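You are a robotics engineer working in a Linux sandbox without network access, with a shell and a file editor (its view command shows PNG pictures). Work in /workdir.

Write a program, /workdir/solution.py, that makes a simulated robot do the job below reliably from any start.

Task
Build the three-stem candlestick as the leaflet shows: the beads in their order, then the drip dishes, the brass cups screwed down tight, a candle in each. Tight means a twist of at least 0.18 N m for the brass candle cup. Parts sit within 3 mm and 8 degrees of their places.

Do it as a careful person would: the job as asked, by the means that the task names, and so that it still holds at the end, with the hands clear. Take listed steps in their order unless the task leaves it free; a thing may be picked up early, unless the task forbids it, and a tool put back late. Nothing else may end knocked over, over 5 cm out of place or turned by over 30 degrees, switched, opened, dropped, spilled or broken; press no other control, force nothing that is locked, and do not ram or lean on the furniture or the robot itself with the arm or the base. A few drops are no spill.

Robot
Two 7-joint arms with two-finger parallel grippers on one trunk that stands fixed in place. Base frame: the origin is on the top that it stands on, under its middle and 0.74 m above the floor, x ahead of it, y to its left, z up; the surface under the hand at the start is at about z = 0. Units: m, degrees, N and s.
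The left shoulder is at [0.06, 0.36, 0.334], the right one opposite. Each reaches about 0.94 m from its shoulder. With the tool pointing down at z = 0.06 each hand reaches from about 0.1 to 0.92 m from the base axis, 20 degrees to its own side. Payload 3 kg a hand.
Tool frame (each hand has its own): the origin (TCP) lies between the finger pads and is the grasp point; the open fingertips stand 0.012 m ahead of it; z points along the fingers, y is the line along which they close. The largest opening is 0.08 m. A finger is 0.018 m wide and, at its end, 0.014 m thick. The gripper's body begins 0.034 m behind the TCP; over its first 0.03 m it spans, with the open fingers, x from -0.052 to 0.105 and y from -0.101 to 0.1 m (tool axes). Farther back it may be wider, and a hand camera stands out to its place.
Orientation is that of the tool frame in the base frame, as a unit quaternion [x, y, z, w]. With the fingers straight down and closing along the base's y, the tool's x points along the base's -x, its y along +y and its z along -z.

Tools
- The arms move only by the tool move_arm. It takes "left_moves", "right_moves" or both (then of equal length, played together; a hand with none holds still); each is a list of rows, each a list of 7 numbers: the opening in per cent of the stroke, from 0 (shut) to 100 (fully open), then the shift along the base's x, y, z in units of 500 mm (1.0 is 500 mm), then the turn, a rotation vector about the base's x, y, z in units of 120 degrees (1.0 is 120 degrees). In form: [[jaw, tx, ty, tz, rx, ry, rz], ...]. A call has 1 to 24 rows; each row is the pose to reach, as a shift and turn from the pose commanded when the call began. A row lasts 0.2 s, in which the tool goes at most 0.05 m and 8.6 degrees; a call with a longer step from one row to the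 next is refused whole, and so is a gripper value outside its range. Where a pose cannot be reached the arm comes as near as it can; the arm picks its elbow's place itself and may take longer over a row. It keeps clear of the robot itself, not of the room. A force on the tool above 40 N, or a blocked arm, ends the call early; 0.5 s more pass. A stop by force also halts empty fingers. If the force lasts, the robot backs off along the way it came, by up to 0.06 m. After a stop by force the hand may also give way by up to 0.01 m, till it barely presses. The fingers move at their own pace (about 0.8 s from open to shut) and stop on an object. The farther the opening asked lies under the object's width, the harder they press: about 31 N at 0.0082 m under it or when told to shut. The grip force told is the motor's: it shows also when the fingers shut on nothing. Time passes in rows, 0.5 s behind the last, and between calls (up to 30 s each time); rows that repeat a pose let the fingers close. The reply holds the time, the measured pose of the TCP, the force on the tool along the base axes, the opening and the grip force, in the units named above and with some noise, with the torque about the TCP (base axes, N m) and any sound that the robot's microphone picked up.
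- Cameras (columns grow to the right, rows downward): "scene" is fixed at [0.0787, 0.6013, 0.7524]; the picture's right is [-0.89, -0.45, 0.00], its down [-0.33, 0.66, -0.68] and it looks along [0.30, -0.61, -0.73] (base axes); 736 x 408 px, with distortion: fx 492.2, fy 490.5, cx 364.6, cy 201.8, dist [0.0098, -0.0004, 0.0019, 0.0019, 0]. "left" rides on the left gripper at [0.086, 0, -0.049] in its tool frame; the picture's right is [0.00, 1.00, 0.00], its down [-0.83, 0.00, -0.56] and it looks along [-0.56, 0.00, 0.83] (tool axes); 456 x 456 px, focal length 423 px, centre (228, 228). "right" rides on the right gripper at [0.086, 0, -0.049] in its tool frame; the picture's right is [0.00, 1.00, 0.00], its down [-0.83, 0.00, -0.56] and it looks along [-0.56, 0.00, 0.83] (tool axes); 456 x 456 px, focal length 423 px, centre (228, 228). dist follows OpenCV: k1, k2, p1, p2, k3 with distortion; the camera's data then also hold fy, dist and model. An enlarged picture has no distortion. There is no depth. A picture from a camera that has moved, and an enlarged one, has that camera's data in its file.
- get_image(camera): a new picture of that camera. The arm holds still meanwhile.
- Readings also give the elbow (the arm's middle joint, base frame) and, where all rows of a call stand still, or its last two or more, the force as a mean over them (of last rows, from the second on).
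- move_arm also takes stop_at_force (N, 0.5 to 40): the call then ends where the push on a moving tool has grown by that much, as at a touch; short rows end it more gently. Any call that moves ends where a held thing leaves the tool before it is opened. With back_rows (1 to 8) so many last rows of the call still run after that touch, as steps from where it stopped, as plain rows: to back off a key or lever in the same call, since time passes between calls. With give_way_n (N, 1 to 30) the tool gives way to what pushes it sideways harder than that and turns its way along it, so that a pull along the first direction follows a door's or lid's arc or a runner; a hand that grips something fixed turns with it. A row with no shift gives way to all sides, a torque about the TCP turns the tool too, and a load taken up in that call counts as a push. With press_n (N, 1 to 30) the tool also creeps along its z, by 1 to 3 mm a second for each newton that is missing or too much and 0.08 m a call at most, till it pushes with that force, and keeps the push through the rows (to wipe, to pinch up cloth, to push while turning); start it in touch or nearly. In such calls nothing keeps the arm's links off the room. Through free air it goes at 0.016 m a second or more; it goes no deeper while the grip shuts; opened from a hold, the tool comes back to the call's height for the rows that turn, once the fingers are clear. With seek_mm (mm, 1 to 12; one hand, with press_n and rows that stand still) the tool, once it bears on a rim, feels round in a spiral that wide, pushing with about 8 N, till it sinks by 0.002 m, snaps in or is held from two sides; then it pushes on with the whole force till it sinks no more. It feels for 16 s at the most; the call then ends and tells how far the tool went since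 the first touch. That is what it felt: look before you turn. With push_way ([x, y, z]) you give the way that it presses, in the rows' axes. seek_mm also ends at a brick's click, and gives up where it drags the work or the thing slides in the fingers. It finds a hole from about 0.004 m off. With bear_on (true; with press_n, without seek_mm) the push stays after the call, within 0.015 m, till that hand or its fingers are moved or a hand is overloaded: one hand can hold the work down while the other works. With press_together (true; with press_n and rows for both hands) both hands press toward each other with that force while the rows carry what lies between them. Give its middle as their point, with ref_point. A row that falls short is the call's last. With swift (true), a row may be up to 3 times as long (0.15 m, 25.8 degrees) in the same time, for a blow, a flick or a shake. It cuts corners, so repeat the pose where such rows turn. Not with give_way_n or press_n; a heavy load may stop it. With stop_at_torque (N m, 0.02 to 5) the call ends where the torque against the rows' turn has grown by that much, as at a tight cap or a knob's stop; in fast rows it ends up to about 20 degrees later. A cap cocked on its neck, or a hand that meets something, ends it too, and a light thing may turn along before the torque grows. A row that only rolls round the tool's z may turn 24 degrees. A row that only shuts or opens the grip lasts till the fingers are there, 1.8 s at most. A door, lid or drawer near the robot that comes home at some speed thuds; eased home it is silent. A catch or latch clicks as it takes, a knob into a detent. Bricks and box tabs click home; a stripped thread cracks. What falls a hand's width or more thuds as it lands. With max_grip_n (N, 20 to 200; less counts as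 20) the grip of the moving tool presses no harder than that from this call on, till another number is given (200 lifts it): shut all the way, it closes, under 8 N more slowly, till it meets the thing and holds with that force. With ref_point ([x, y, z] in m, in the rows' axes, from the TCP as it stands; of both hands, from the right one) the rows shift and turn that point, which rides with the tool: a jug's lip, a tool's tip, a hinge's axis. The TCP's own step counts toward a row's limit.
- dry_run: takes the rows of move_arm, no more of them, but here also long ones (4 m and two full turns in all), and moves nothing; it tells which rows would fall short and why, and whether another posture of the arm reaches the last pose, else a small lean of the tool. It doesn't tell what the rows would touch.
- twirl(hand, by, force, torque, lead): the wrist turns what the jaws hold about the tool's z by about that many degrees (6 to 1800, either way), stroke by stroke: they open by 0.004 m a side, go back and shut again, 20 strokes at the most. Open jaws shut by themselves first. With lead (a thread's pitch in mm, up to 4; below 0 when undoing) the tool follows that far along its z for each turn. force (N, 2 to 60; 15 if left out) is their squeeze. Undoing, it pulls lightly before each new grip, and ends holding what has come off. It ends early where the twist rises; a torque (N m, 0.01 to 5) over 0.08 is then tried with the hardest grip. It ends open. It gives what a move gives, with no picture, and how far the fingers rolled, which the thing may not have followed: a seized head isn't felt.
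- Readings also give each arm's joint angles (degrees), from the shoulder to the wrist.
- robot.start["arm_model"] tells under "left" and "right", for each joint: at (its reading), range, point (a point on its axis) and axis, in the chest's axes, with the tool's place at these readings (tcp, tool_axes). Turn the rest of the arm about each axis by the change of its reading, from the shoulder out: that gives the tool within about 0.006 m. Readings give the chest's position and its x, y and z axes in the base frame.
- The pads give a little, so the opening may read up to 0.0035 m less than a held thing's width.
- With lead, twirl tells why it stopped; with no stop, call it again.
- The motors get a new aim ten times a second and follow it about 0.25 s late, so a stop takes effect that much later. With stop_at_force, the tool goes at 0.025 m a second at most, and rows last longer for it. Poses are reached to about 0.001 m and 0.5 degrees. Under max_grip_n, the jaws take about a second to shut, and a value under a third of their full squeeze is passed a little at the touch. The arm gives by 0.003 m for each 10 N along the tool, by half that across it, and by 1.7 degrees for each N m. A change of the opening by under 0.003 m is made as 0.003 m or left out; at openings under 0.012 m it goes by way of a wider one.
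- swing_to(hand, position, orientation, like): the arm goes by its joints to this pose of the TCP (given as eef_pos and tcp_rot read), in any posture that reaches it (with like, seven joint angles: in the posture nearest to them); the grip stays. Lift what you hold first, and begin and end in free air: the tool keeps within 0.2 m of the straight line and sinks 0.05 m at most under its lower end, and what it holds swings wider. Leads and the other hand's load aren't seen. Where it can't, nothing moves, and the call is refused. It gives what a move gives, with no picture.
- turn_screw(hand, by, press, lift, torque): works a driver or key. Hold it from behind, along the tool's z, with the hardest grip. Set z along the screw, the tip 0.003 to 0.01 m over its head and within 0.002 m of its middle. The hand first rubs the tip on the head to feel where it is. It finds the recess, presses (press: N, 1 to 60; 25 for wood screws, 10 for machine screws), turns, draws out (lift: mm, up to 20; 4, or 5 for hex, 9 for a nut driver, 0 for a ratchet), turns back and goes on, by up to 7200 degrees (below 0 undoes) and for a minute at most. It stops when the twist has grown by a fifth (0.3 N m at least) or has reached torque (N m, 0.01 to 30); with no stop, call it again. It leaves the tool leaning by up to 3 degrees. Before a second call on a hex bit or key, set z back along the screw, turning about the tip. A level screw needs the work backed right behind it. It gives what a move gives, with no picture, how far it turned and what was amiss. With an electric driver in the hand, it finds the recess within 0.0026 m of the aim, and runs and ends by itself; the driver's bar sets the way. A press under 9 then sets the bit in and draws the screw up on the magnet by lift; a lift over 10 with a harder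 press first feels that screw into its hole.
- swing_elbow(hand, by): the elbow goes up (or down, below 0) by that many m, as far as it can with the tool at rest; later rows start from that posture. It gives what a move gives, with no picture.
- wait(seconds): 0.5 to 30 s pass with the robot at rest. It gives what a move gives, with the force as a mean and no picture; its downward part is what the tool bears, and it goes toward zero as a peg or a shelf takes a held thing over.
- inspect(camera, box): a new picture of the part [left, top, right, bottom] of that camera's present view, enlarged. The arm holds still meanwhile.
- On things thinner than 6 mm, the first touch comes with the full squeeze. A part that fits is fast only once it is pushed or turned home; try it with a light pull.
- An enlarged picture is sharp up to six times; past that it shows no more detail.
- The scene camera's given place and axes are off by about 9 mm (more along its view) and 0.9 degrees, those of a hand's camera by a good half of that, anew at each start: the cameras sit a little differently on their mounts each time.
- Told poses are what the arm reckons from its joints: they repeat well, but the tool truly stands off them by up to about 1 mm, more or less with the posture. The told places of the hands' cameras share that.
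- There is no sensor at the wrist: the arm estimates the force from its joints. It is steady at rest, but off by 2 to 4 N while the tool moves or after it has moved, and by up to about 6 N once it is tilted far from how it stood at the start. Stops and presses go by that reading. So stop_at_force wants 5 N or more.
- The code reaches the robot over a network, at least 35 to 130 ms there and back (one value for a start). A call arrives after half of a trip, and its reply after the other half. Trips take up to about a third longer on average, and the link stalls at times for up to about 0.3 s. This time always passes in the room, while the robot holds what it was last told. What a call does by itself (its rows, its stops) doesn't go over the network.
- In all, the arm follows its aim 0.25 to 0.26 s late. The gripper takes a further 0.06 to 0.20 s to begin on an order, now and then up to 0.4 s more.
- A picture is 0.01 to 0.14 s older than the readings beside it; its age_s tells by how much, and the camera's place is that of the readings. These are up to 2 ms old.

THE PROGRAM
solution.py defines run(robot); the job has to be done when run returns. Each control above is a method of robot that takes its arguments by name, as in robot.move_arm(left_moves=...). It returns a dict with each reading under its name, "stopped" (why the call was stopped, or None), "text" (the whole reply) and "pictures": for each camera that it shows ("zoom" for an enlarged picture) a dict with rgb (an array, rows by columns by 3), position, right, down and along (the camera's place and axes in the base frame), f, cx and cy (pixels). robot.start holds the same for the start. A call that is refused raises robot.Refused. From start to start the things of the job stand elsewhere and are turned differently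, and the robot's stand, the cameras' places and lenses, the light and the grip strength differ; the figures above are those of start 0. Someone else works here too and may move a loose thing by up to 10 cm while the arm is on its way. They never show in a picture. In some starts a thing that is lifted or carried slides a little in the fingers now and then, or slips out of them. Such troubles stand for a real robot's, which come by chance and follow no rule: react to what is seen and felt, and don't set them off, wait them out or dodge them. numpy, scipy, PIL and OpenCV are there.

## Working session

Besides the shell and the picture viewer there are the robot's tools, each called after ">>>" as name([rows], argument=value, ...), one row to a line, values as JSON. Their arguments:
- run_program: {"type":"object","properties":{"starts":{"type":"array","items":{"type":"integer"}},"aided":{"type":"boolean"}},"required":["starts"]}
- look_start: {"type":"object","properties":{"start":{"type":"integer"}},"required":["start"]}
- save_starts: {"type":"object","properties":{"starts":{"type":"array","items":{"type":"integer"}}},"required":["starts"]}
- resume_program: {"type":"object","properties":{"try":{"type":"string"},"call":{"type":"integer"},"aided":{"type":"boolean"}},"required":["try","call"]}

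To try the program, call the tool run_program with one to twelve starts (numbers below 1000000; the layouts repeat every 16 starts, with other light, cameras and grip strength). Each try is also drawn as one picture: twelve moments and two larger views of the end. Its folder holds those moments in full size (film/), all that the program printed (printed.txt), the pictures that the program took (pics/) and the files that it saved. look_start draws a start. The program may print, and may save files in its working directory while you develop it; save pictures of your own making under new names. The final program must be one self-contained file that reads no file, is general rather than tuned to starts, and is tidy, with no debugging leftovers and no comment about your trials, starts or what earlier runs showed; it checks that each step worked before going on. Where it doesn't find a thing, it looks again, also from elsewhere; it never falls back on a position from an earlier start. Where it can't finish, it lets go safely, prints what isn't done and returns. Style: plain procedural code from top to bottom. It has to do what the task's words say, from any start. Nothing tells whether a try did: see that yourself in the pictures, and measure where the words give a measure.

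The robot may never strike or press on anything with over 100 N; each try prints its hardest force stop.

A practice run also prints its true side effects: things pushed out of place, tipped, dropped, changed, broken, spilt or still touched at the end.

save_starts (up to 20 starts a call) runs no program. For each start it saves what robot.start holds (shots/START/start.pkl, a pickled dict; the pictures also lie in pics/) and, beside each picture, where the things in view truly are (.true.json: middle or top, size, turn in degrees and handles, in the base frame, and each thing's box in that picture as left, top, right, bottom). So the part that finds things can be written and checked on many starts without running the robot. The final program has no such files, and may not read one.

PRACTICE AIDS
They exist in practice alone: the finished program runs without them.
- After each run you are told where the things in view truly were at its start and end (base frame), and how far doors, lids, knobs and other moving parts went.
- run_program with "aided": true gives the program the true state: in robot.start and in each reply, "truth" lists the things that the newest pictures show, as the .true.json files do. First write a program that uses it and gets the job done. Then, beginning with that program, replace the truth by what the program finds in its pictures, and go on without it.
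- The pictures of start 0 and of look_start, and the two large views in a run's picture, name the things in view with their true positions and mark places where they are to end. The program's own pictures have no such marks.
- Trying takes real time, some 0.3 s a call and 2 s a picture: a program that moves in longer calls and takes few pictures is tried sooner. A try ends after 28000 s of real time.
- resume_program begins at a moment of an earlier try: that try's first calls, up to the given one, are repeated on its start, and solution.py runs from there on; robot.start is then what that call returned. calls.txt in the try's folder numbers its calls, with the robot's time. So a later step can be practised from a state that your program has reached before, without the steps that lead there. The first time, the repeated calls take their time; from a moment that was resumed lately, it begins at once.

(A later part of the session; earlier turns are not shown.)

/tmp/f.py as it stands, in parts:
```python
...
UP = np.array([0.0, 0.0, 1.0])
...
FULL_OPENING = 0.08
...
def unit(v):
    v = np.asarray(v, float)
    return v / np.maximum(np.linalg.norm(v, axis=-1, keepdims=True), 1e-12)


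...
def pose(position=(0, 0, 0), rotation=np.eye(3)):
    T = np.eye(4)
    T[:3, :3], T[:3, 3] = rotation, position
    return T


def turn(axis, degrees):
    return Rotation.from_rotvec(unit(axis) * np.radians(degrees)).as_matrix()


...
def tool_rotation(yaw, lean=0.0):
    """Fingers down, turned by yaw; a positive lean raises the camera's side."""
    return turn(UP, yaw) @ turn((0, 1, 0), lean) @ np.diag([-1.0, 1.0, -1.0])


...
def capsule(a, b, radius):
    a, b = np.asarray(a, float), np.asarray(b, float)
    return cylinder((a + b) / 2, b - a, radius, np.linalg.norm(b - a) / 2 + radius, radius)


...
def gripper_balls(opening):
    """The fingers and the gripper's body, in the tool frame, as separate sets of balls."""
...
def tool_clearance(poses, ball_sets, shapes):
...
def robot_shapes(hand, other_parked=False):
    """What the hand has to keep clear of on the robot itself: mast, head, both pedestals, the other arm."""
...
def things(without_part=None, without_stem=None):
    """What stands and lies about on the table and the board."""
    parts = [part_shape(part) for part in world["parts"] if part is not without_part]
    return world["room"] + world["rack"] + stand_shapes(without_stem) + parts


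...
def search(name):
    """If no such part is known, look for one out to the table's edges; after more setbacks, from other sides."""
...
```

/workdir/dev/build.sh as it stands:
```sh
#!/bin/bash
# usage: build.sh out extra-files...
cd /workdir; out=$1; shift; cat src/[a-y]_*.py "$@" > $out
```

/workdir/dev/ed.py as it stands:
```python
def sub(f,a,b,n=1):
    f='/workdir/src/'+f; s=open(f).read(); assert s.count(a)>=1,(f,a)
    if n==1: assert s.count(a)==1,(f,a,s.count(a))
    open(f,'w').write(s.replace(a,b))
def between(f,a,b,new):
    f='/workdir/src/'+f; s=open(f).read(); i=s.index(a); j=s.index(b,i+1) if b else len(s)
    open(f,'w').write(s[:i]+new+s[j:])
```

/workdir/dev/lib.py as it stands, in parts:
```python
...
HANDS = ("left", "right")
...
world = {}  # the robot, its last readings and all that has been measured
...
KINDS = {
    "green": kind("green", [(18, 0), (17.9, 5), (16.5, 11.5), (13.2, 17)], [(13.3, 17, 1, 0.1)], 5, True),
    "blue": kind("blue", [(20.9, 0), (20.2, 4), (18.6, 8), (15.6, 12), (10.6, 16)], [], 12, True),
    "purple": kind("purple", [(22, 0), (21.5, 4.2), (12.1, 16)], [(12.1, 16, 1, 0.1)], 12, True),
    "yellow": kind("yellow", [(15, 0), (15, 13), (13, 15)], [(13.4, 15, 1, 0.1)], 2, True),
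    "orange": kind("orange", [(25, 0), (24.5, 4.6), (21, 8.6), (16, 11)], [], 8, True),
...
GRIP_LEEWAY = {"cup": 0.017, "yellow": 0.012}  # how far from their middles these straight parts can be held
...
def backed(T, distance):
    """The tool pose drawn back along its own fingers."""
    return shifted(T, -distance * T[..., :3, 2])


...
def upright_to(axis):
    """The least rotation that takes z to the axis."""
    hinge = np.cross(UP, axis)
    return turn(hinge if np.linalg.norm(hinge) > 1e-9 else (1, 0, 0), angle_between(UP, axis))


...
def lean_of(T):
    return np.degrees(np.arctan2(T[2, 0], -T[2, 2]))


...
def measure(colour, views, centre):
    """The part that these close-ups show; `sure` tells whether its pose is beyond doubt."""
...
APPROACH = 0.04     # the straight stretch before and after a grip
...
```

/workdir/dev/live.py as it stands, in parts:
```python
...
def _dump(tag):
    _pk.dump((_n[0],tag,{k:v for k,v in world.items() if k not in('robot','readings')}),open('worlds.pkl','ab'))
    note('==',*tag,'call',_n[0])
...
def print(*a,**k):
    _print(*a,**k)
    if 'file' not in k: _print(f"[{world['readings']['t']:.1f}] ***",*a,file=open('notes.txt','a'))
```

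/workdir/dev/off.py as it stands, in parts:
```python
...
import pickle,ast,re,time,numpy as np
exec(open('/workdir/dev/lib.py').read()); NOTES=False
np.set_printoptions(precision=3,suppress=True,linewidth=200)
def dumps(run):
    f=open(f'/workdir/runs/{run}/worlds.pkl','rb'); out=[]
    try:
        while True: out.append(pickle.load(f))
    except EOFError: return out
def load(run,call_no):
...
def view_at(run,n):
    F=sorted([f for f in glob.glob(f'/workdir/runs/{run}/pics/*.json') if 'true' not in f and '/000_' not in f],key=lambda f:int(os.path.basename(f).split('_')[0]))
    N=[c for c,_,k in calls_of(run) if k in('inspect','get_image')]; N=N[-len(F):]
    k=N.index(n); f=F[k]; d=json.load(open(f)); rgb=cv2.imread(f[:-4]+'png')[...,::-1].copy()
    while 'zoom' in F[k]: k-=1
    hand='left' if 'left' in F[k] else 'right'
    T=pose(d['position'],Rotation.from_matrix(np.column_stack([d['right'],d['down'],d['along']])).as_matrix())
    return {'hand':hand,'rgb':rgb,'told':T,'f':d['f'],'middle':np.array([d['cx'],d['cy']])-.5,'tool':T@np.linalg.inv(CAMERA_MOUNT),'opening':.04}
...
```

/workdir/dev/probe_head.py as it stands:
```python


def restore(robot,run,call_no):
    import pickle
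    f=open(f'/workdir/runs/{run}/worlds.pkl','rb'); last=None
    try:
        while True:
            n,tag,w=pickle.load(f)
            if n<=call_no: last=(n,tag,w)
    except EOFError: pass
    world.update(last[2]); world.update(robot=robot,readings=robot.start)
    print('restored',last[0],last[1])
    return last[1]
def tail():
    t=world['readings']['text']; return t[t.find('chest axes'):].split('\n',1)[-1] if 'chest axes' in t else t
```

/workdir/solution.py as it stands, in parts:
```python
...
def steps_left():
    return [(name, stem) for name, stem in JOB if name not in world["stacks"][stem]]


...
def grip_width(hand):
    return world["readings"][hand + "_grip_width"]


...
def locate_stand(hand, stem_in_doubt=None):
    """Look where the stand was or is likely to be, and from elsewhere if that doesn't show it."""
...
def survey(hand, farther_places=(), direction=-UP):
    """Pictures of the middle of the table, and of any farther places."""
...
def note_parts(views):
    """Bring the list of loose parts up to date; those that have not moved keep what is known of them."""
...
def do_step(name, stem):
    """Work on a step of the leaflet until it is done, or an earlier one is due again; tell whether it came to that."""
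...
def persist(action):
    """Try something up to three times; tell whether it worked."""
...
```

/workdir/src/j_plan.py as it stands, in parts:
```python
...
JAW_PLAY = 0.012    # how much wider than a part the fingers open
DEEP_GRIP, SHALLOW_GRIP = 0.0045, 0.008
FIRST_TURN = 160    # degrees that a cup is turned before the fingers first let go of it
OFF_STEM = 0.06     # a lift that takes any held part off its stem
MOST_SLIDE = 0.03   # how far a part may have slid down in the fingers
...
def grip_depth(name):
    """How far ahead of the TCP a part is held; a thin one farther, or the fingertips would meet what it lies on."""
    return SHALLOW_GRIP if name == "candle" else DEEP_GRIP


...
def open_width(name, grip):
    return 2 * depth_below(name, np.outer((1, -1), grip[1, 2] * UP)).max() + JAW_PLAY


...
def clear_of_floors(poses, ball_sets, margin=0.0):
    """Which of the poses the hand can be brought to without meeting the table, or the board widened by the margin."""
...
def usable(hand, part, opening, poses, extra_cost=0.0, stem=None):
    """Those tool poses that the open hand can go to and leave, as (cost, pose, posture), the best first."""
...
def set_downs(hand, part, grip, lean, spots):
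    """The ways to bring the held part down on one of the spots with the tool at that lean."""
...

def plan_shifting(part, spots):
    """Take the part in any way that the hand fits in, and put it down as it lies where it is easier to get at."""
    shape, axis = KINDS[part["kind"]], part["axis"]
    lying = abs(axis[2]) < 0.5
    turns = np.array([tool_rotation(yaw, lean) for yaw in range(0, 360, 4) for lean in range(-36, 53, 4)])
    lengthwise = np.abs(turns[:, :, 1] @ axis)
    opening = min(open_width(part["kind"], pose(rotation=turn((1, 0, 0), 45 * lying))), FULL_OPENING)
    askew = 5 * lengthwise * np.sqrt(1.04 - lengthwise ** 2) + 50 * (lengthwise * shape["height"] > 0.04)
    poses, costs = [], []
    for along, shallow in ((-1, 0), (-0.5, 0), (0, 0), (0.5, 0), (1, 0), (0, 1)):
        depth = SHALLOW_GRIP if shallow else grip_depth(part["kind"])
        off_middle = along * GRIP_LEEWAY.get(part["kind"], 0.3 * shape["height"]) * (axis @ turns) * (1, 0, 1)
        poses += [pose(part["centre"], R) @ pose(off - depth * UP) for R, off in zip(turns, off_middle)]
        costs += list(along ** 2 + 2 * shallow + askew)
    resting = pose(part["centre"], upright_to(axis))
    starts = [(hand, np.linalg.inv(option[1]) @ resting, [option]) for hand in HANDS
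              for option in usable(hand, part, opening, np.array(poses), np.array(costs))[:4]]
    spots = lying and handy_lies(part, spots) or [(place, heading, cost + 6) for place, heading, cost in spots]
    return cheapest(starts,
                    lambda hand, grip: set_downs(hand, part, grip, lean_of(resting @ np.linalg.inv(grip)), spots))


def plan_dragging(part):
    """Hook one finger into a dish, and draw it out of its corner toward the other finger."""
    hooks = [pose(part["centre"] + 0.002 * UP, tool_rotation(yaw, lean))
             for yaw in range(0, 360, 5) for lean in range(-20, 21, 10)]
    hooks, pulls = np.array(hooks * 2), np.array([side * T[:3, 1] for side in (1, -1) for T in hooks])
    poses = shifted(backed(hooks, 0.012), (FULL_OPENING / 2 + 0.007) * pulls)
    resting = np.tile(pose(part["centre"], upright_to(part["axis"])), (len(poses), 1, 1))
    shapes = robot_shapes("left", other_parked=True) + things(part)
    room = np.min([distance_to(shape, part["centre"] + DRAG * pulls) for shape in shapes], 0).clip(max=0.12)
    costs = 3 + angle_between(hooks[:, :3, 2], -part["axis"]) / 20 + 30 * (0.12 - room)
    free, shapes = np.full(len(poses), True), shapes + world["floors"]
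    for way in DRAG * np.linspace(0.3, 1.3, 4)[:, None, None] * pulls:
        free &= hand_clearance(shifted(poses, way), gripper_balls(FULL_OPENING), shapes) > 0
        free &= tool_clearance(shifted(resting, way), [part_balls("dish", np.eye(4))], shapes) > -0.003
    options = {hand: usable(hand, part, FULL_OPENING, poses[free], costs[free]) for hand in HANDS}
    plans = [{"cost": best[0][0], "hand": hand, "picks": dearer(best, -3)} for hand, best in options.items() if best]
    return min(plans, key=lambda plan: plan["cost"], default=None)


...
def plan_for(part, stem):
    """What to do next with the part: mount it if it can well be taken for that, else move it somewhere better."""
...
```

View /workdir/view/a.png

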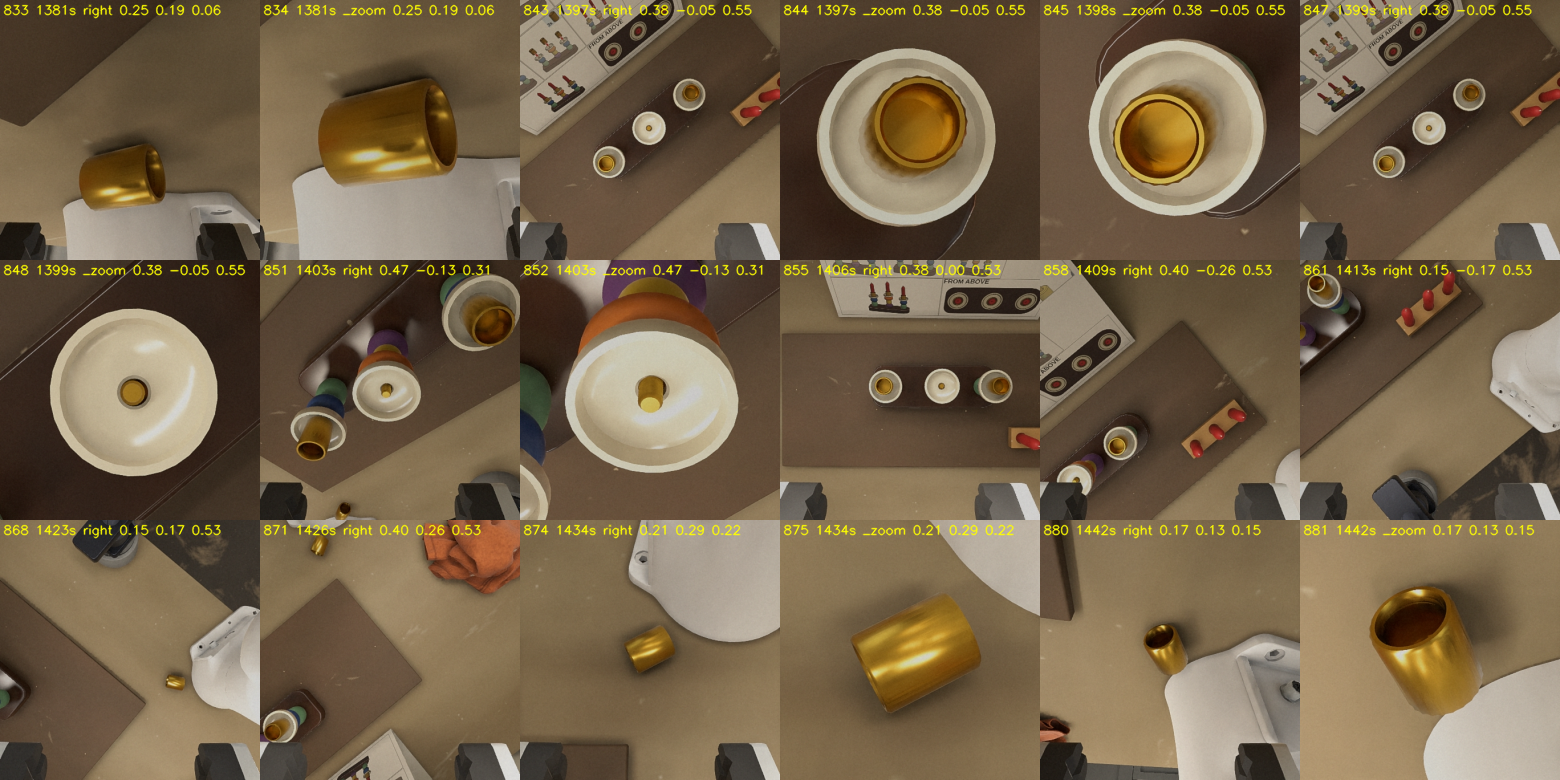

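```bash
cd /workdir; nproc; dev/build.sh dev/lib.py dev/note.py; grep -n "== advance cup\|plan cup" runs/064_start107/notes.txt | cut -c1-200; cat > /tmp/p1.py <<'EOF'
exec(open('/workdir/dev/off.py').read())
D=[d for d in dumps('064_start107') if d[1][:2]==('advance','cup') and d[1][2]==1]
print(load('064_start107',D[0][0]))
world['mount error']={h:np.eye(4) for h in HANDS}
v=view_at('067_start139',834); v['opening']=.07
p=measure('yellow',[v],np.array([.158,.276,.014])); print(p); print(v['tool'], lean_of(v['tool']), v['tool'][:3,1]@p['axis'])
T=backed(v['tool'],-APPROACH); print('in tool',np.linalg.inv(T)@np.r_[p['centre'],1], p['axis']@T[:3,:3])
vs=[view_at('067_start139',n) for n in(875,881)]
p2=measure('yellow',vs,np.array([.142,.286,.014])); print(p2)
print([(q['kind'],q['centre'],q['axis']) for q in world['parts']])
print(world['arms']['left']['point'][0])
EOF
python3 /tmp/p1.py
```

```text
2
277:   [863.3] == advance cup 0 call 654
278:   [863.3] plan cup [0.2908, 0.1301, 0.0254] [0.7507, -0.6607, -0.0] left -74.0 -0.0236 0.276 None
286:   [918.5] == advance cup 0 call 676
292:   [937.5] plan cup [0.2587, 0.1842, 0.0254] [0.8762, -0.482, 0.0] right -48.0 0.0 2.0706 None
300:   [983.1] == advance cup 0 call 715
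308:   [1004.2] plan cup [0.2516, -0.1112, 0.029] [0.0, 0.0, 1.0] left 0.0 0.0 2.0186 0
329:   [1155.2] == advance cup 2 call 765
330:   [1155.2] plan cup [0.414, 0.2296, 0.0254] [0.9996, 0.0269, 0.0] left -42.0 0.0 0.7598 None
338:   [1189.7] == advance cup 2 call 787
346:   [1208.8] plan cup [0.4143, 0.1684, 0.029] [0.0, 0.0, 1.0] right 0.0 0.0 2.0119 2
367:   [1364.5] == advance cup 1 call 837
368:   [1364.5] plan cup [0.1618, 0.2746, 0.0134] [-0.2995, -0.9541, 0.0] right 62.0 0.3976 4.2865 None
378:   [1414.1] == advance cup 1 call 863
386:   [1424.6] plan cup [0.2753, 0.1812, 0.0254] [0.7335, 0.6797, 0.0] right -42.0 0.0 1.223 None
394:   [1460.3] == advance cup 1 call 893
402:   [1471.5] plan cup [0.2737, 0.1903, 0.029] [0.0, 0.0, 1.0] right 0.0 0.0 2.0286 1
('advance', 'cup', 1)
{'kind': 'yellow', 'centre': array([0.159, 0.277, 0.015]), 'axis': array([-0.283, -0.959,  0.   ]), 'score': np.float64(0.5580199221518269), 'sure': np.False_, 'tried': []}
[[ 0.655 -0.696 -0.296  0.18 ]
 [-0.636 -0.718  0.281  0.257]
 [-0.408  0.004 -0.913  0.055]
 [ 0.     0.     0.     1.   ]] -24.076187496764373 0.885802629388007
in tool [-0.01   0.001  0.008  1.   ] [ 0.425  0.886 -0.186]
{'kind': 'cup', 'centre': array([0.142, 0.284, 0.019]), 'axis': array([ 0.488, -0.866,  0.108]), 'score': np.float64(0.29937384711127013), 'sure': np.False_, 'tried': []}
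[('candle', array([ 0.28 , -0.276,  0.053]), array([0., 0., 1.])), ('candle', array([ 0.28 , -0.326,  0.053]), array([0., 0., 1.])), ('candle', array([ 0.28 , -0.226,  0.053]), array([0., 0., 1.])), ('cup', array([0.162, 0.275, 0.013]), array([-0.299, -0.954,  0.   ]))]
[0.06  0.36  0.334]
```

```bash
cd /workdir; cat > /tmp/p2.py <<'EOF'
exec(open('/workdir/dev/off.py').read())
D=[d for d in dumps('064_start107') if d[1][:2]==('advance','cup') and d[1][2]==1]
load('064_start107',D[0][0]); world['tried']={h:[] for h in HANDS}
part=world['parts'][-1]; part.update(centre=np.array([.142,.286,.0134]),axis=unit([.488,-.866,0]))
foot=np.array([.06,.36,0])
turns = np.array([tool_rotation(yaw, lean) for yaw in range(0, 360, 4) for lean in range(-36, 53, 4)])
axis=part['axis']; lengthwise = np.abs(turns[:, :, 1] @ axis)
opening = min(open_width(part["kind"], pose(rotation=turn((1, 0, 0), 45))), FULL_OPENING); print(opening)
balls=gripper_balls(opening)
zones=[capsule(foot,foot+.334*UP,.101)]
sh=robot_shapes('right',True)+things(part)
for along in (-1,0,1):
    off=along*.017*(axis@turns)*(1,0,1)
    P=np.array([pose(part['centre'],R)@pose(o-DEEP_GRIP*UP) for R,o in zip(turns,off)])
    ok=clear_of_floors(P,balls)
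    g=np.array([tool_clearance(P,[b],zones) for b in balls[:3]]+[tool_clearance(P,balls,sh)]).T
    m=np.where(ok,g.min(1),-1)
    for i in np.argsort(-m)[:4]: print(along,'lean',round(lean_of(P[i])),'lw',lengthwise[i].round(2),g[i]*1000)
EOF
python3 /tmp/p2.py; ls dev
```

```text
0.05442640687119285
-1 lean 48 lw 0.9 [-32.689 -19.225 -28.824  -6.689]
-1 lean -24 lw 0.87 [-31.527 -32.717 -32.608  -5.527]
-1 lean 44 lw 0.9 [-32.763 -22.04  -32.38   -6.763]
-1 lean 48 lw 0.83 [-30.726 -10.921 -32.935  -4.726]
0 lean -28 lw 0.01 [ -8.381   1.793 -21.508   4.492]
0 lean -28 lw 0.06 [-11.01   -0.824 -22.346   3.654]
0 lean -24 lw 0.29 [ -0.138   4.076 -22.356   3.644]
0 lean -24 lw 0.35 [ -0.203   4.076 -22.371   3.629]
1 lean -24 lw 0.29 [15.775 20.36  -6.069 19.931]
1 lean -24 lw 0.22 [14.257 20.079 -6.177 19.823]
1 lean -24 lw 0.35 [15.346 19.98  -6.462 19.538]
1 lean -28 lw 0.13 [ 2.96  12.851 -7.144 18.856]
base0.py
brief.sh
build.sh
cal.pkl
cal1.py
chaos.py
collect.py
data.py
ed.py
exp.py
exp2.py
exp3.py
exp4.py
exp5.py
fake.py
final.sh
fits.pkl
go_on.py
kin.py
lib.py
live.py
look.py
miss.py
mont.py
note.py
off.py
p1.py
p2.py
probe_head.py
resume.sh
show.sh
solution_051.py
solution_053.py
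solution_063.py
solution_064.py
solution_066.py
span.py
src_v1
src_v2
src_v3
src_v4
stem1.py
stub.py
t1.py
t10.py
t11.py
t12.py
t13.py
t14.py
t15.py
t16.py
t17.py
t18.py
t19.py
t2.py
t20.py
t21.py
t22.py
t3.py
t4.py
t5.py
t6.py
t7.py
t8.py
t9.py
trace.py
u1.py
u10.py
u11.py
u12.py
u13.py
u14.py
u15.py
u16.py
u17.py
u18.py
u19.py
u2.py
u3.py
u4.py
u5.py
u6.py
u7.py
u8.py
u9.py
v1.py
v2.py
v3.py
v4.py
v5.py
v6.py
v7.py
verdict.py
w1.py
```

```bash
cd /workdir; cat > /tmp/p3.py <<'EOF'
exec(open('/workdir/dev/off.py').read())
D=[d for d in dumps('064_start107') if d[1][:2]==('advance','cup') and d[1][2]==1]
load('064_start107',D[0][0]); world['tried']={h:[] for h in HANDS}
part=world['parts'][-1]
_ch=cheapest
def cheapest(starts,goals):
    for h,g,o in starts:
        if o: print('   ',h,'cost %.2f'%o[0][0],'lean',round(lean_of(o[0][1])),'centre in tool',g[:3,3]*1000,'axis',g[:3,2])
    return _ch(starts,goals)
for c,a in (((.1618,.2746),(-.2995,-.9541)),((.1618,.2746),(-.283,-.959)),((.160,.276),(-.283,-.959)),((.158,.277),(-.283,-.959))):
    part.update(centre=np.array([*c,.0134]),axis=unit([*a,0])); print(c,a); t=time.time()
    p=plan_for(part,1); print(p and (p['hand'],p['cost'],p['grip'][:3,3],p['grip'][:3,2]),time.time()-t)
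EOF
python3 /tmp/p3.py; grep -h "plan cup\|plan yellow\|plan candle" runs/06[345]_start*/notes.txt | grep None | awk '{print}' | python3 -c "
import sys,re
for l in sys.stdin:
    m=re.search(r'(left|right) (\S+) (\S+) (\S+) None',l)
    if m and m.group(2)!='drag' and abs(float(m.group(3)))>.25: print(l.strip()[:130])
"
```

```text
(0.1618, 0.2746) (-0.2995, -0.9541)
    left cost 3.92 lean 48 centre in tool [10.728  0.    16.414] axis [-0.631 -0.333 -0.701]
    left cost 4.10 lean 48 centre in tool [10.437  0.    16.092] axis [-0.614 -0.398 -0.682]
    left cost 4.34 lean 48 centre in tool [10.965 -0.    16.678] axis [-0.645 -0.266 -0.716]
    left cost 4.92 lean 44 centre in tool [11.788 -0.    15.884] axis [-0.693 -0.266 -0.67 ]
    right cost 3.86 lean -28 centre in tool [-13.773   0.     11.823] axis [ 0.81   0.398 -0.431]
    right cost 4.28 lean -24 centre in tool [-5.961  0.     7.154] axis [ 0.351  0.923 -0.156]
    right cost 4.29 lean -24 centre in tool [-6.947  0.     7.593] axis [ 0.409  0.894 -0.182]
    right cost 4.42 lean -28 centre in tool [-6.661  0.     8.042] axis [ 0.784  0.461 -0.417]
('right', np.float64(4.276825827401949), array([-0.014,  0.   ,  0.012]), array([ 0.81 ,  0.398, -0.431])) 16.175559520721436
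(0.1618, 0.2746) (-0.283, -0.959)
    left cost 3.83 lean 48 centre in tool [10.791 -0.    16.485] axis [-0.635 -0.316 -0.705]
    left cost 4.02 lean 48 centre in tool [10.514  0.    16.177] axis [-0.618 -0.382 -0.687]
    left cost 4.24 lean 48 centre in tool [11.016 -0.    16.734] axis [-0.648 -0.249 -0.72 ]
    left cost 4.83 lean 44 centre in tool [11.842 -0.    15.936] axis [-0.697 -0.249 -0.673]
    right cost 3.77 lean -28 centre in tool [-13.873   0.     11.877] axis [ 0.816  0.382 -0.434]
    right cost 4.26 lean -24 centre in tool [-6.207  0.     7.264] axis [ 0.365  0.917 -0.163]
    right cost 4.26 lean -24 centre in tool [-7.185  0.     7.699] axis [ 0.423  0.887 -0.188]
    right cost 4.35 lean -28 centre in tool [-6.72   0.     8.073] axis [ 0.791  0.445 -0.42 ]
('right', np.float64(4.187247288979818), array([-0.014,  0.   ,  0.012]), array([ 0.816,  0.382, -0.434])) 15.800338983535767
(0.16, 0.276) (-0.283, -0.959)
    left cost 4.49 lean 48 centre in tool [10.791  0.    16.485] axis [-0.635 -0.316 -0.705]
    left cost 4.69 lean 48 centre in tool [10.514  0.    16.177] axis [-0.618 -0.382 -0.687]
    left cost 4.97 lean 48 centre in tool [10.185  0.    15.812] axis [-0.599 -0.445 -0.665]
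    left cost 5.08 lean 48 centre in tool [11.016  0.    16.734] axis [-0.648 -0.249 -0.72 ]
    right cost 3.94 lean -28 centre in tool [-13.44   -0.     11.646] axis [ 0.791  0.445 -0.42 ]
    right cost 4.07 lean -28 centre in tool [-12.941   0.     11.381] axis [ 0.761  0.507 -0.405]
    right cost 4.24 lean -28 centre in tool [-13.873  -0.     11.877] axis [ 0.816  0.382 -0.434]
    right cost 4.94 lean -24 centre in tool [-7.185  0.     7.699] axis [ 0.423  0.887 -0.188]
('right', np.float64(4.3541234707120395), array([-0.013, -0.   ,  0.012]), array([ 0.791,  0.445, -0.42 ])) 16.126681327819824
(0.158, 0.277) (-0.283, -0.959)
    left cost 5.21 lean 48 centre in tool [10.791 -0.    16.485] axis [-0.635 -0.316 -0.705]
    left cost 5.50 lean 48 centre in tool [10.514  0.    16.177] axis [-0.618 -0.382 -0.687]
    left cost 5.80 lean 48 centre in tool [10.185  0.    15.812] axis [-0.599 -0.445 -0.665]
    left cost 5.96 lean 48 centre in tool [11.016 -0.    16.734] axis [-0.648 -0.249 -0.72 ]
    right cost 4.53 lean -28 centre in tool [-13.44   -0.     11.646] axis [ 0.791  0.445 -0.42 ]
    right cost 4.63 lean -28 centre in tool [-12.941  -0.     11.381] axis [ 0.761  0.507 -0.405]
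    right cost 4.66 lean -28 centre in tool [-13.873  -0.     11.877] axis [ 0.816  0.382 -0.434]
    right cost 4.71 lean -28 centre in tool [-12.379  -0.     11.082] axis [ 0.728  0.566 -0.387]
('right', np.float64(4.943942350510175), array([-0.013, -0.   ,  0.012]), array([ 0.791,  0.445, -0.42 ])) 15.77396559715271
[1205.6] plan cup [0.1879, 0.2552, 0.0134] [0.2537, -0.9673, 0.0] left -50.0 -0.9932 2.174 None
[1171.8] plan cup [0.1888, 0.2879, 0.0134] [-0.5355, -0.8445, 0.0] right -114.0 0.9374 2.497 None
[1199.5] plan cup [0.3266, 0.2947, 0.0134] [-0.7974, 0.6035, 0.0] right -106.0 0.8901 2.4771 None
[1364.5] plan cup [0.1618, 0.2746, 0.0134] [-0.2995, -0.9541, 0.0] right 62.0 0.3976 4.2865 None
[1012.9] plan cup [0.0866, 0.1136, 0.0134] [-0.0616, 0.9981, 0.0] right -54.0 1.0 1.2275 None
[977.4] plan cup [0.1892, 0.2878, 0.0134] [-0.5172, -0.8559, -0.0] right -114.0 0.8899 3.9939 None
[1199.9] plan cup [0.3264, 0.2942, 0.0134] [-0.8035, 0.5952, 0.0] right -106.0 0.8947 2.4359 None
```

```bash
cd /workdir; cp -r src dev/src_v5; cp dev/lib.py /tmp/lib_old.py; cat > /tmp/e2.py <<'EOF'
import sys; sys.path.insert(0,'dev')
from ed import *
between('j_plan.py','def plan_shifting(','def plan_dragging(','''def holds(name):
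    """The ways to hold a part: how far along its axis, where on the pads, and how unsure such a hold is."""
    leeway, middle = GRIP_LEEWAY.get(name, 0.3 * KINDS[name]["height"]), grip_depth(name) * UP
    near_ends = {side * 0.75 * GRIP_LEEWAY.get(name, 0) for side in (-1, 1)}
    return ([(share * leeway, middle, share ** 2) for share in (-1, -0.5, 0, 0.5, 1)]
            + [(0, SHALLOW_GRIP * UP, 2)] + [(along, np.array(PAD_CORNER), 4) for along in near_ends])


def plan_shifting(part, spots):
    """Take the part in any way that the hand fits in, and put it down as it lies where it is easier to get at."""
    shape, axis = KINDS[part["kind"]], part["axis"]
    lying = abs(axis[2]) < 0.5
    turns = np.array([tool_rotation(yaw, lean) for yaw in range(0, 360, 4) for lean in range(-36, 57, 4)])
    lengthwise = np.abs(turns[:, :, 1] @ axis)
    opening = min(open_width(part["kind"], pose(rotation=turn((1, 0, 0), 45 * lying))), FULL_OPENING)
    askew = 5 * lengthwise * np.sqrt(1.04 - lengthwise ** 2) + 50 * (lengthwise * shape["height"] > 0.04)
    poses, costs = [], []
    for along, on_pads, unsure in holds(part["kind"]):
        middles = on_pads - along * (axis @ turns) * (1, 0, 1)
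        poses += [pose(part["centre"], R) @ pose(-middle) for R, middle in zip(turns, middles)]
        by_the_ends = (lengthwise > 0.6) * (np.abs(middles[:, 0]) / 0.003) ** 2
        costs += list(unsure + askew + by_the_ends)
    resting = pose(part["centre"], upright_to(axis))
    starts = [(hand, np.linalg.inv(option[1]) @ resting, [option]) for hand in HANDS
              for option in usable(hand, part, opening, np.array(poses), np.array(costs))[:4]]
    spots = lying and handy_lies(part, spots) or [(place, heading, cost + 6) for place, heading, cost in spots]
    return cheapest(starts,
                    lambda hand, grip: set_downs(hand, part, grip, lean_of(resting @ np.linalg.inv(grip)), spots))


''')
sub('j_plan.py','''DEEP_GRIP, SHALLOW_GRIP = 0.0045, 0.008
''','''DEEP_GRIP, SHALLOW_GRIP = 0.0045, 0.008
PAD_CORNER = (-0.006, 0, 0.008)  # the spot on the pads that is lowest when the hand leans far over
''')
EOF
python3 /tmp/e2.py; dev/build.sh dev/lib.py dev/note.py
cat > /tmp/p4.py <<'EOF'
import sys
exec(open('/workdir/dev/off.py').read().replace("'/workdir/dev/lib.py'",repr(sys.argv[1])))
D=[d for d in dumps('064_start107') if d[1][:2]==('advance','cup') and d[1][2]==1]
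load('064_start107',D[0][0]); world['tried']={h:[] for h in HANDS}
part=world['parts'][-1]
handy_lies=lambda p,s:[]
def cheapest(starts,goals):
    s=sorted([(o[0][0],h,g,o[0][1]) for h,g,o in starts if o],key=lambda s:s[0])
    return '%s%4.1f/%3d/%.1f'%(s[0][1][0],s[0][0],round(lean_of(s[0][3])),abs(s[0][2][1,2])) if s else '      -      '
for b in (-90,-42,0):
  for r in (.095,.103,.11,.12,.13):
    row=[]
    for a in (0,30,60,90,-45):
        part.update(centre=np.array([.06,.36,.0134])+r*turn(UP,b)[:,0],axis=turn(UP,b+a)[:,0]); row.append(plan_shifting(part,[]))
    print(b,r,'  '.join(row),flush=True)
EOF
(OMP_NUM_THREADS=1 python3 /tmp/p4.py /tmp/lib_old.py > /tmp/o1.txt &) ; time OMP_NUM_THREADS=1 python3 /tmp/p4.py /workdir/dev/lib.py > /tmp/o2.txt; cat /tmp/o1.txt; echo; cat /tmp/o2.txt
```

```text
Still running in the background as job /tmp/bash_jobs.1000/073bd9bde020 (pid 15199).
```

```bash
cat /tmp/bash_jobs.1000/073bd9bde020/stdout /tmp/bash_jobs.1000/073bd9bde020/stderr
```

```text
-90 0.095       -              -              -              -              -      
-90 0.103       -              -              -              -              -      
-90 0.11 r 6.3/-28/0.0        -              -              -              -      
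-90 0.12 r 2.3/-28/0.0  r 4.8/-28/0.4  r 7.6/-28/0.8  r 8.4/-32/1.0  r 6.0/-28/0.6
-90 0.13 r 1.3/-28/0.0  r 3.1/-28/0.1  r 3.9/-28/0.3  r 4.3/-32/1.0  r 4.1/-28/0.7
-42 0.095       -              -              -              -              -      
-42 0.103       -              -              -              -              -      
-42 0.11       -              -              -              -              -      
-42 0.12 r 3.3/-24/0.0  r 5.9/-24/0.4        -              -        r 5.9/-28/0.3
-42 0.13 r 1.3/-24/0.0  r 2.2/-24/0.0  r 4.7/ 48/0.1  r 5.7/-28/0.9  r 2.1/-28/0.1
0 0.095       -              -              -              -              -      
0 0.103       -              -              -              -              -      
0 0.11 r 6.0/-28/0.0        -              -              -              -      
0 0.12 r 1.8/-28/0.0  r 4.5/-28/0.4  r 7.4/-28/0.8  r 8.0/-32/1.0  r 5.7/-28/0.6
0 0.13 r 0.8/-28/0.0  l 2.4/ 48/0.0  r 3.9/-28/0.9  r 3.9/-32/1.0  r 2.4/-28/0.2

-90 0.095       -              -              -              -              -      
-90 0.103       -              -              -              -              -      
-90 0.11 r 6.3/-28/0.0  l10.1/ 56/0.1        -              -        r34.7/-28/0.7
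-90 0.12 r 2.3/-28/0.0  r 4.8/-28/0.4  r 7.9/-28/0.3  r 8.4/-32/1.0  r 6.2/-28/0.6
-90 0.13 r 1.3/-28/0.0  r 3.1/-28/0.1  r 3.9/-28/0.3  r 4.3/-32/1.0  r 4.4/-28/0.6
-42 0.095       -              -              -              -              -      
-42 0.103       -              -              -              -              -      
-42 0.11 l 9.3/ 56/0.2        -              -              -        l11.2/ 56/0.5
-42 0.12 r 3.3/-24/0.0  r 5.9/-24/0.4  r 9.8/-28/0.2  l11.0/ 56/0.9  r 5.9/-28/0.3
-42 0.13 r 1.3/-24/0.0  r 2.2/-24/0.0  r 4.7/ 48/0.1  l 7.2/ 52/0.9  r 2.1/-28/0.1
0 0.095       -              -              -              -              -      
0 0.103       -              -              -              -              -      
0 0.11 r 6.0/-28/0.0  l 9.3/ 56/0.4        -              -        l10.8/ 56/0.7
0 0.12 r 1.8/-28/0.0  r 4.5/-28/0.4  l 8.1/ 56/0.8  r 8.0/-32/1.0  r 5.8/-28/0.5
0 0.13 r 0.8/-28/0.0  l 2.4/ 48/0.0  l 4.7/ 48/0.2  r 3.9/-32/1.0  r 2.4/-28/0.2

real	15m21.182s
user	13m9.429s
sys	1m49.782s
```

```bash
cd /workdir; cat > /tmp/stub.py <<'EOF'

def build(): _dump(('advance','cup',1))
def withdraw(): pass
EOF
dev/build.sh solution.py dev/note.py dev/live.py /tmp/stub.py
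```

```text
(no output)
```

>>> run_program(starts=[139], aided=true)

```text
start 139: the program ran to its end; ended at 282 s after 230 calls; force stops 0; side effects: none; picture: runs/068_start139/film.png
truly, at the start (base frame, m): green barrel bead middle [0.447, 0.251, 0.029], turned 31.0 degrees; blue round bead middle [0.469, -0.101, 0.028], turned -121.0 degrees; drip dish middle [0.209, 0.04, 0.017], turned 40.0 degrees; purple spindle bead middle [0.486, 0.075, 0.028], turned -176.0 degrees; yellow drum bead middle [0.32, -0.368, 0.027], turned 178.0 degrees; orange disc bead middle [0.354, 0.221, 0.023], turned -168.0 degrees; drip dish middle [0.232, -0.095, 0.02], turned -12.0 degrees; green barrel bead middle [0.417, -0.268, 0.029], turned 49.0 degrees; blue round bead middle [0.397, 0.149, 0.028], turned 117.0 degrees; drip dish middle [0.184, -0.26, 0.008], turned 91.0 degrees; red candle middle [0.28, -0.225, 0.053], turned -90.0 degrees; red candle middle [0.28, -0.275, 0.053], turned -90.0 degrees; red candle middle [0.28, -0.325, 0.053], turned -90.0 degrees; brass candle cup middle [0.291, 0.13, 0.026], turned 137.0 degrees; brass candle cup middle [0.259, 0.184, 0.026], turned 169.0 degrees; candlestick leaflet middle [0.625, -0.06, 0.133], turned -91.0 degrees
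truly, at the end (base frame, m): blue round bead middle [0.469, -0.101, 0.028], turned -121.0 degrees; drip dish middle [0.209, 0.04, 0.017], turned 40.0 degrees; purple spindle bead middle [0.486, 0.075, 0.028], turned -176.0 degrees; yellow drum bead middle [0.32, -0.368, 0.027], turned 178.0 degrees; drip dish middle [0.232, -0.095, 0.02], turned -12.0 degrees; green barrel bead middle [0.417, -0.268, 0.029], turned 49.0 degrees; drip dish middle [0.184, -0.26, 0.008], turned 91.0 degrees; red candle middle [0.28, -0.225, 0.053], turned -90.0 degrees; red candle middle [0.28, -0.275, 0.053], turned -90.0 degrees; red candle middle [0.28, -0.325, 0.053], turned -90.0 degrees; brass candle cup middle [0.291, 0.13, 0.026], turned 137.0 degrees; brass candle cup middle [0.259, 0.184, 0.026], turned 169.0 degrees; brass candle cup middle [0.162, 0.274, 0.014], turned -17.0 degrees; candlestick board middle [0.355, -0.05, 0.014], turned -90.0 degrees; candlestick base middle [0.385, -0.05, 0.076], turned -90.0 degrees; candlestick leaflet middle [0.625, -0.06, 0.133], turned -91.0 degrees
not done: green on stem 1
not done: green on stem 3
not done: purple on stem 2
not done: blue on stem 1
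not done: blue on stem 3
not done: yellow on stem 2
not done: orange on stem 2
not done: dish on stem 1
not done: dish on stem 3
not done: dish on stem 2
not done: cup on stem 1
not done: cup on stem 3
not done: cup on stem 2
not done: candle on stem 1
not done: candle on stem 3
not done: candle on stem 2
```

```bash
cd /workdir; cat > /tmp/go139.py <<'EOF'

def run(robot):
    restore(robot,'068_start139',10**6)
    world['stacks']=[['green','blue','dish','cup'],['purple','yellow','orange','dish'],['green','blue','dish','cup']]
    world['parts']=[p for p in world['parts'] if p['kind']=='candle']
    world['working hand']='right'; world['opening']={h:grip_width(h) for h in HANDS}; world['trail']={h:[] for h in HANDS}
    world['setbacks']=0
    locate_stand('right'); note_parts(survey('right'))
    do_step('cup',1)
    persist(withdraw); print(steps_left())
EOF
dev/build.sh solution.py dev/note.py dev/live.py dev/probe_head.py /tmp/go139.py
```

```text
(no output)
```

>>> resume_program(try="067_start139", call=843, aided=true)

```text
start 139: the program ran to its end; ended at 1814 s after 174 calls; force stops 1, the hardest at 40 N; side effects: none; picture: runs/069_start139/film.png
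truly, at the start (base frame, m): green barrel bead middle [0.447, 0.251, 0.029], turned 31.0 degrees; blue round bead middle [0.469, -0.101, 0.028], turned -121.0 degrees; drip dish middle [0.209, 0.04, 0.017], turned 40.0 degrees; purple spindle bead middle [0.486, 0.075, 0.028], turned -176.0 degrees; yellow drum bead middle [0.32, -0.368, 0.027], turned 178.0 degrees; orange disc bead middle [0.354, 0.221, 0.023], turned -168.0 degrees; drip dish middle [0.232, -0.095, 0.02], turned -12.0 degrees; green barrel bead middle [0.417, -0.268, 0.029], turned 49.0 degrees; blue round bead middle [0.397, 0.149, 0.028], turned 117.0 degrees; drip dish middle [0.184, -0.26, 0.008], turned 91.0 degrees; red candle middle [0.28, -0.225, 0.053], turned -90.0 degrees; red candle middle [0.28, -0.275, 0.053], turned -90.0 degrees; red candle middle [0.28, -0.325, 0.053], turned -90.0 degrees; brass candle cup middle [0.291, 0.13, 0.026], turned 137.0 degrees; brass candle cup middle [0.259, 0.184, 0.026], turned 169.0 degrees; candlestick leaflet middle [0.625, -0.06, 0.133], turned -91.0 degrees
truly, at the end (base frame, m): green barrel bead middle [0.384, 0.039, 0.059], turned -19.0 degrees; blue round bead middle [0.384, -0.141, 0.092], turned 89.0 degrees; drip dish middle [0.383, 0.039, 0.116], turned 4.0 degrees; purple spindle bead middle [0.384, -0.051, 0.058], turned 174.0 degrees; yellow drum bead middle [0.384, -0.05, 0.089], turned 159.0 degrees; orange disc bead middle [0.384, -0.05, 0.115], turned 33.0 degrees; drip dish middle [0.384, -0.14, 0.116], turned -122.0 degrees; green barrel bead middle [0.384, -0.14, 0.059], turned 80.0 degrees; blue round bead middle [0.384, 0.039, 0.092], turned 128.0 degrees; drip dish middle [0.384, -0.051, 0.134], turned -32.0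 degrees; red candle middle [0.28, -0.225, 0.053], turned -90.0 degrees; red candle middle [0.28, -0.275, 0.053], turned -90.0 degrees; red candle middle [0.28, -0.325, 0.053], turned -90.0 degrees; brass candle cup middle [0.384, 0.039, 0.131], turned 58.0 degrees; brass candle cup middle [0.384, -0.141, 0.131], turned 83.0 degrees; brass candle cup middle [0.384, -0.051, 0.149], turned 49.0 degrees
restored 230 ('advance', 'cup', 1)
cup for stem 2: the right arm was stopped on its way: stopped in row 9 (right hand): the force on the tool passed its limit at 40 N (the readings are from after the stop); the commanded pose is now the measured one
[('candle', 0), ('candle', 2), ('candle', 1)]
```

```bash
cd /workdir; grep -v "off truth\|crown\|drift" runs/069_start139/notes.txt | cut -c1-190 | head -40; n=$(grep -n "passed its limit" runs/069_start139/moves.txt | head -1 | cut -d: -f1); sed -n "$((n-7)),$((n+2))p" runs/069_start139/moves.txt | cut -c1-250
```

```text
[1397.2] *** restored 230 ('advance', 'cup', 1)
   [1398.5] NEWPOS 1 green barrel bead [0.384, 0.039, 0.059] -19.0 0
   [1398.5] NEWPOS 1 purple spindle bead [0.384, -0.051, 0.058] 174.0 0
   [1398.5] NEWPOS 1 green barrel bead [0.384, -0.14, 0.059] 80.0 0
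   [1398.5] NEWPOS 1 red candle [0.28, -0.225, 0.053] -90.0 0
   [1398.5] NEWPOS 1 red candle [0.28, -0.275, 0.053] -90.0 0
   [1398.5] NEWPOS 1 red candle [0.28, -0.325, 0.053] -90.0 0
   [1415.8] NEWPOS 20 brass candle cup [0.142, 0.286, 0.014] 28.0 90
   [1419.4] == advance cup 1 call 23
   [1426.9] study right cup [0.1403, 0.2853, 0.0134] [-0.4634, 0.8861, -0.0] 0.3806 False
   [1434.3] end 0.7094 0.16539999842643738 0.49799999594688416
   [1434.3] study right cup [0.141, 0.2852, 0.0134] [0.4811, -0.8767, -0.0] 0.4773 True
   [1434.3] plan cup [0.141, 0.2852, 0.0134] [0.4811, -0.8767, -0.0] right -34.0 -0.0217 8.6521 None
[1471.8] *** cup for stem 2: the right arm was stopped on its way: stopped in row 9 (right hand): the force on the tool passed its limit at 40 N (the readings are from after the stop); the c
   [1471.8] == recover cup 1 call 36
   [1485.0] seated dish [-0.1, 0.2, -0.0] 4.116 0.8045
   [1504.6] == advance cup 1 call 67
   [1504.6] plan cup [0.141, 0.2852, 0.0134] [0.4811, -0.8767, -0.0] left -34.0 -0.0217 9.1094 None
   [1553.2] last look cup [0.6, -0.1, -0.0] 0.2931 0.3747
   [1558.8] grip 0.0277 [-0.5, -0.0, 0.2]
   [1558.8]      truth in hand [0.7, 0.8, 0.2] tilt 90 expected 90.3997
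   [1570.2]      truth in hand [0.9, 0.6, -0.1] tilt 90 expected 89.9895
   [1576.8] set down stopped in row 21 (left hand): the force on the tool changed by as much as was asked; the commanded pose now lies on the row's line, as far along as the tool got [0.9, 0
   [1577.8] NEWPOS 93 brass candle cup [0.351, 0.169, 0.026] 110.0 90
   [1579.2] == advance cup 1 call 94
   [1593.5] study right yellow [0.3519, 0.1628, 0.0303] [-0.4659, -0.8288, 0.3098] 0.3457 False
   [1598.1] end -0.5512 0.5601000189781189 0.05770000070333481
   [1598.1] study right cup [0.3508, 0.1688, 0.0254] [0.9413, 0.3376, 0.0] 0.4545 True
   [1598.1] plan cup [0.3508, 0.1688, 0.0254] [0.9413, 0.3376, 0.0] right -42.0 0.0 0.8631 None
   [1606.1] last look cup [-0.9, -0.4, 0.0] 0.2538 0.3668
   [1611.5] grip 0.0275 [0.3, 0.2, -0.2]
   [1611.5]      truth in hand [0.2, 0.4, -0.6] tilt 90 expected 89.9619
   [1624.5]      truth in hand [0.7, -0.1, -0.4] tilt 2 expected 2.0244
   [1630.7] set down None [0.6, 0.8, 0.3]
   [1631.8] NEWPOS 125 brass candle cup [0.414, 0.167, 0.029] -80.0 0
   [1633.2] == advance cup 1 call 126
   [1636.9] end 0.8446 0.06260000169277191 0.6654999852180481
   [1636.9] study right cup [0.4129, 0.1663, 0.029] [0.0, 0.0, 1.0] 0.7156 False
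   [1642.5] end 0.8415 0.056299999356269836 0.4650999903678894
   [1642.5] end 0.8347 0.0966000035405159 0.6912999749183655
21 1418.3 swing_to right [0.4342, 0.2313, 0.4418] [42.7, 26.8, 8.3, 70.2, 30.4, 84.3, 86.8] 0.0542 [-1.7, 1.0, 0.2] None ('LIKE', [42.3, 26.6, 8.7, 70.6, 30.3, 83.9, 86.7])
24 1425.8 swing_to right [0.2197, 0.284, 0.1158] [51.6, 52.1, 17.4, 79.2, 33.1, 77.8, 49.7] 0.0542 [-0.5, 0.9, 0.3] None ('LIKE', [51.7, 52.0, 17.1, 79.3, 33.3, 77.9, 49.9])
28 1431.2 swing_to right [0.3008, 0.2235, 0.2258] [43.8, 17.4, 23.3, 117.9, 2.9, 33.5, -36.9] 0.0542 [-1.0, -0.4, -1.1] None ('LIKE', [44.0, 17.4, 23.2, 117.9, 3.1, 33.7, -36.9])
29 1432.5 swing_to right [0.1789, 0.2274, 0.143] [59.5, 21.5, 18.1, 126.9, -2.8, 18.9, -21.7] 0.0542 [0.2, -1.0, -0.2] None ('LIKE', [60.1, 21.5, 17.5, 126.8, -1.2, 19.0, -23.1])
30 1433.3 move_arm right [0.1518, 0.224, 0.126] [62.0, 22.7, 17.8, 128.7, -3.9, 15.5, -19.0] 0.0542 [-1.5, -0.6, -0.1] None 
34 1465.8 move_arm right [0.1519, 0.2242, 0.126] [61.7, 22.8, 18.1, 128.4, -3.5, 16.2, -19.3] 0.0393 [-0.8, 0.0, 0.2] None 
35 1469.5 move_arm right [0.1584, 0.1778, 0.0761] [38.0, 30.9, 39.8, 133.1, 41.0, 11.0, 4.7] 0.0393 [-0.9, -0.7, -0.5] None 
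36 1471.8 move_arm right [0.155, 0.1934, 0.026] [35.3, 44.4, 43.5, 125.6, 62.2, 6.8, 19.3] 0.0393 [-0.7, -0.5, 1.3] stopped in row 9 (right hand): the force on the tool passed its limit at 40 N (the readings are from after the stop); the commanded po
38 1475.6 move_arm right [0.1808, 0.166, 0.0735] [29.7, 33.3, 44.6, 132.2, 61.7, 13.7, 21.7] 0.0393 [0.1, -0.4, -1.0] None 
39 1478.7 swing_to right [0.406, -0.0904, 0.4614] [23.7, -21.9, 0.0, 126.0, 34.3, 81.9, 76.6] 0.0393 [0.6, 0.8, -1.2] None ('LIKE', [24.9, -21.9, -1.0, 126.1, 33.8, 81.5, 77.1])
```

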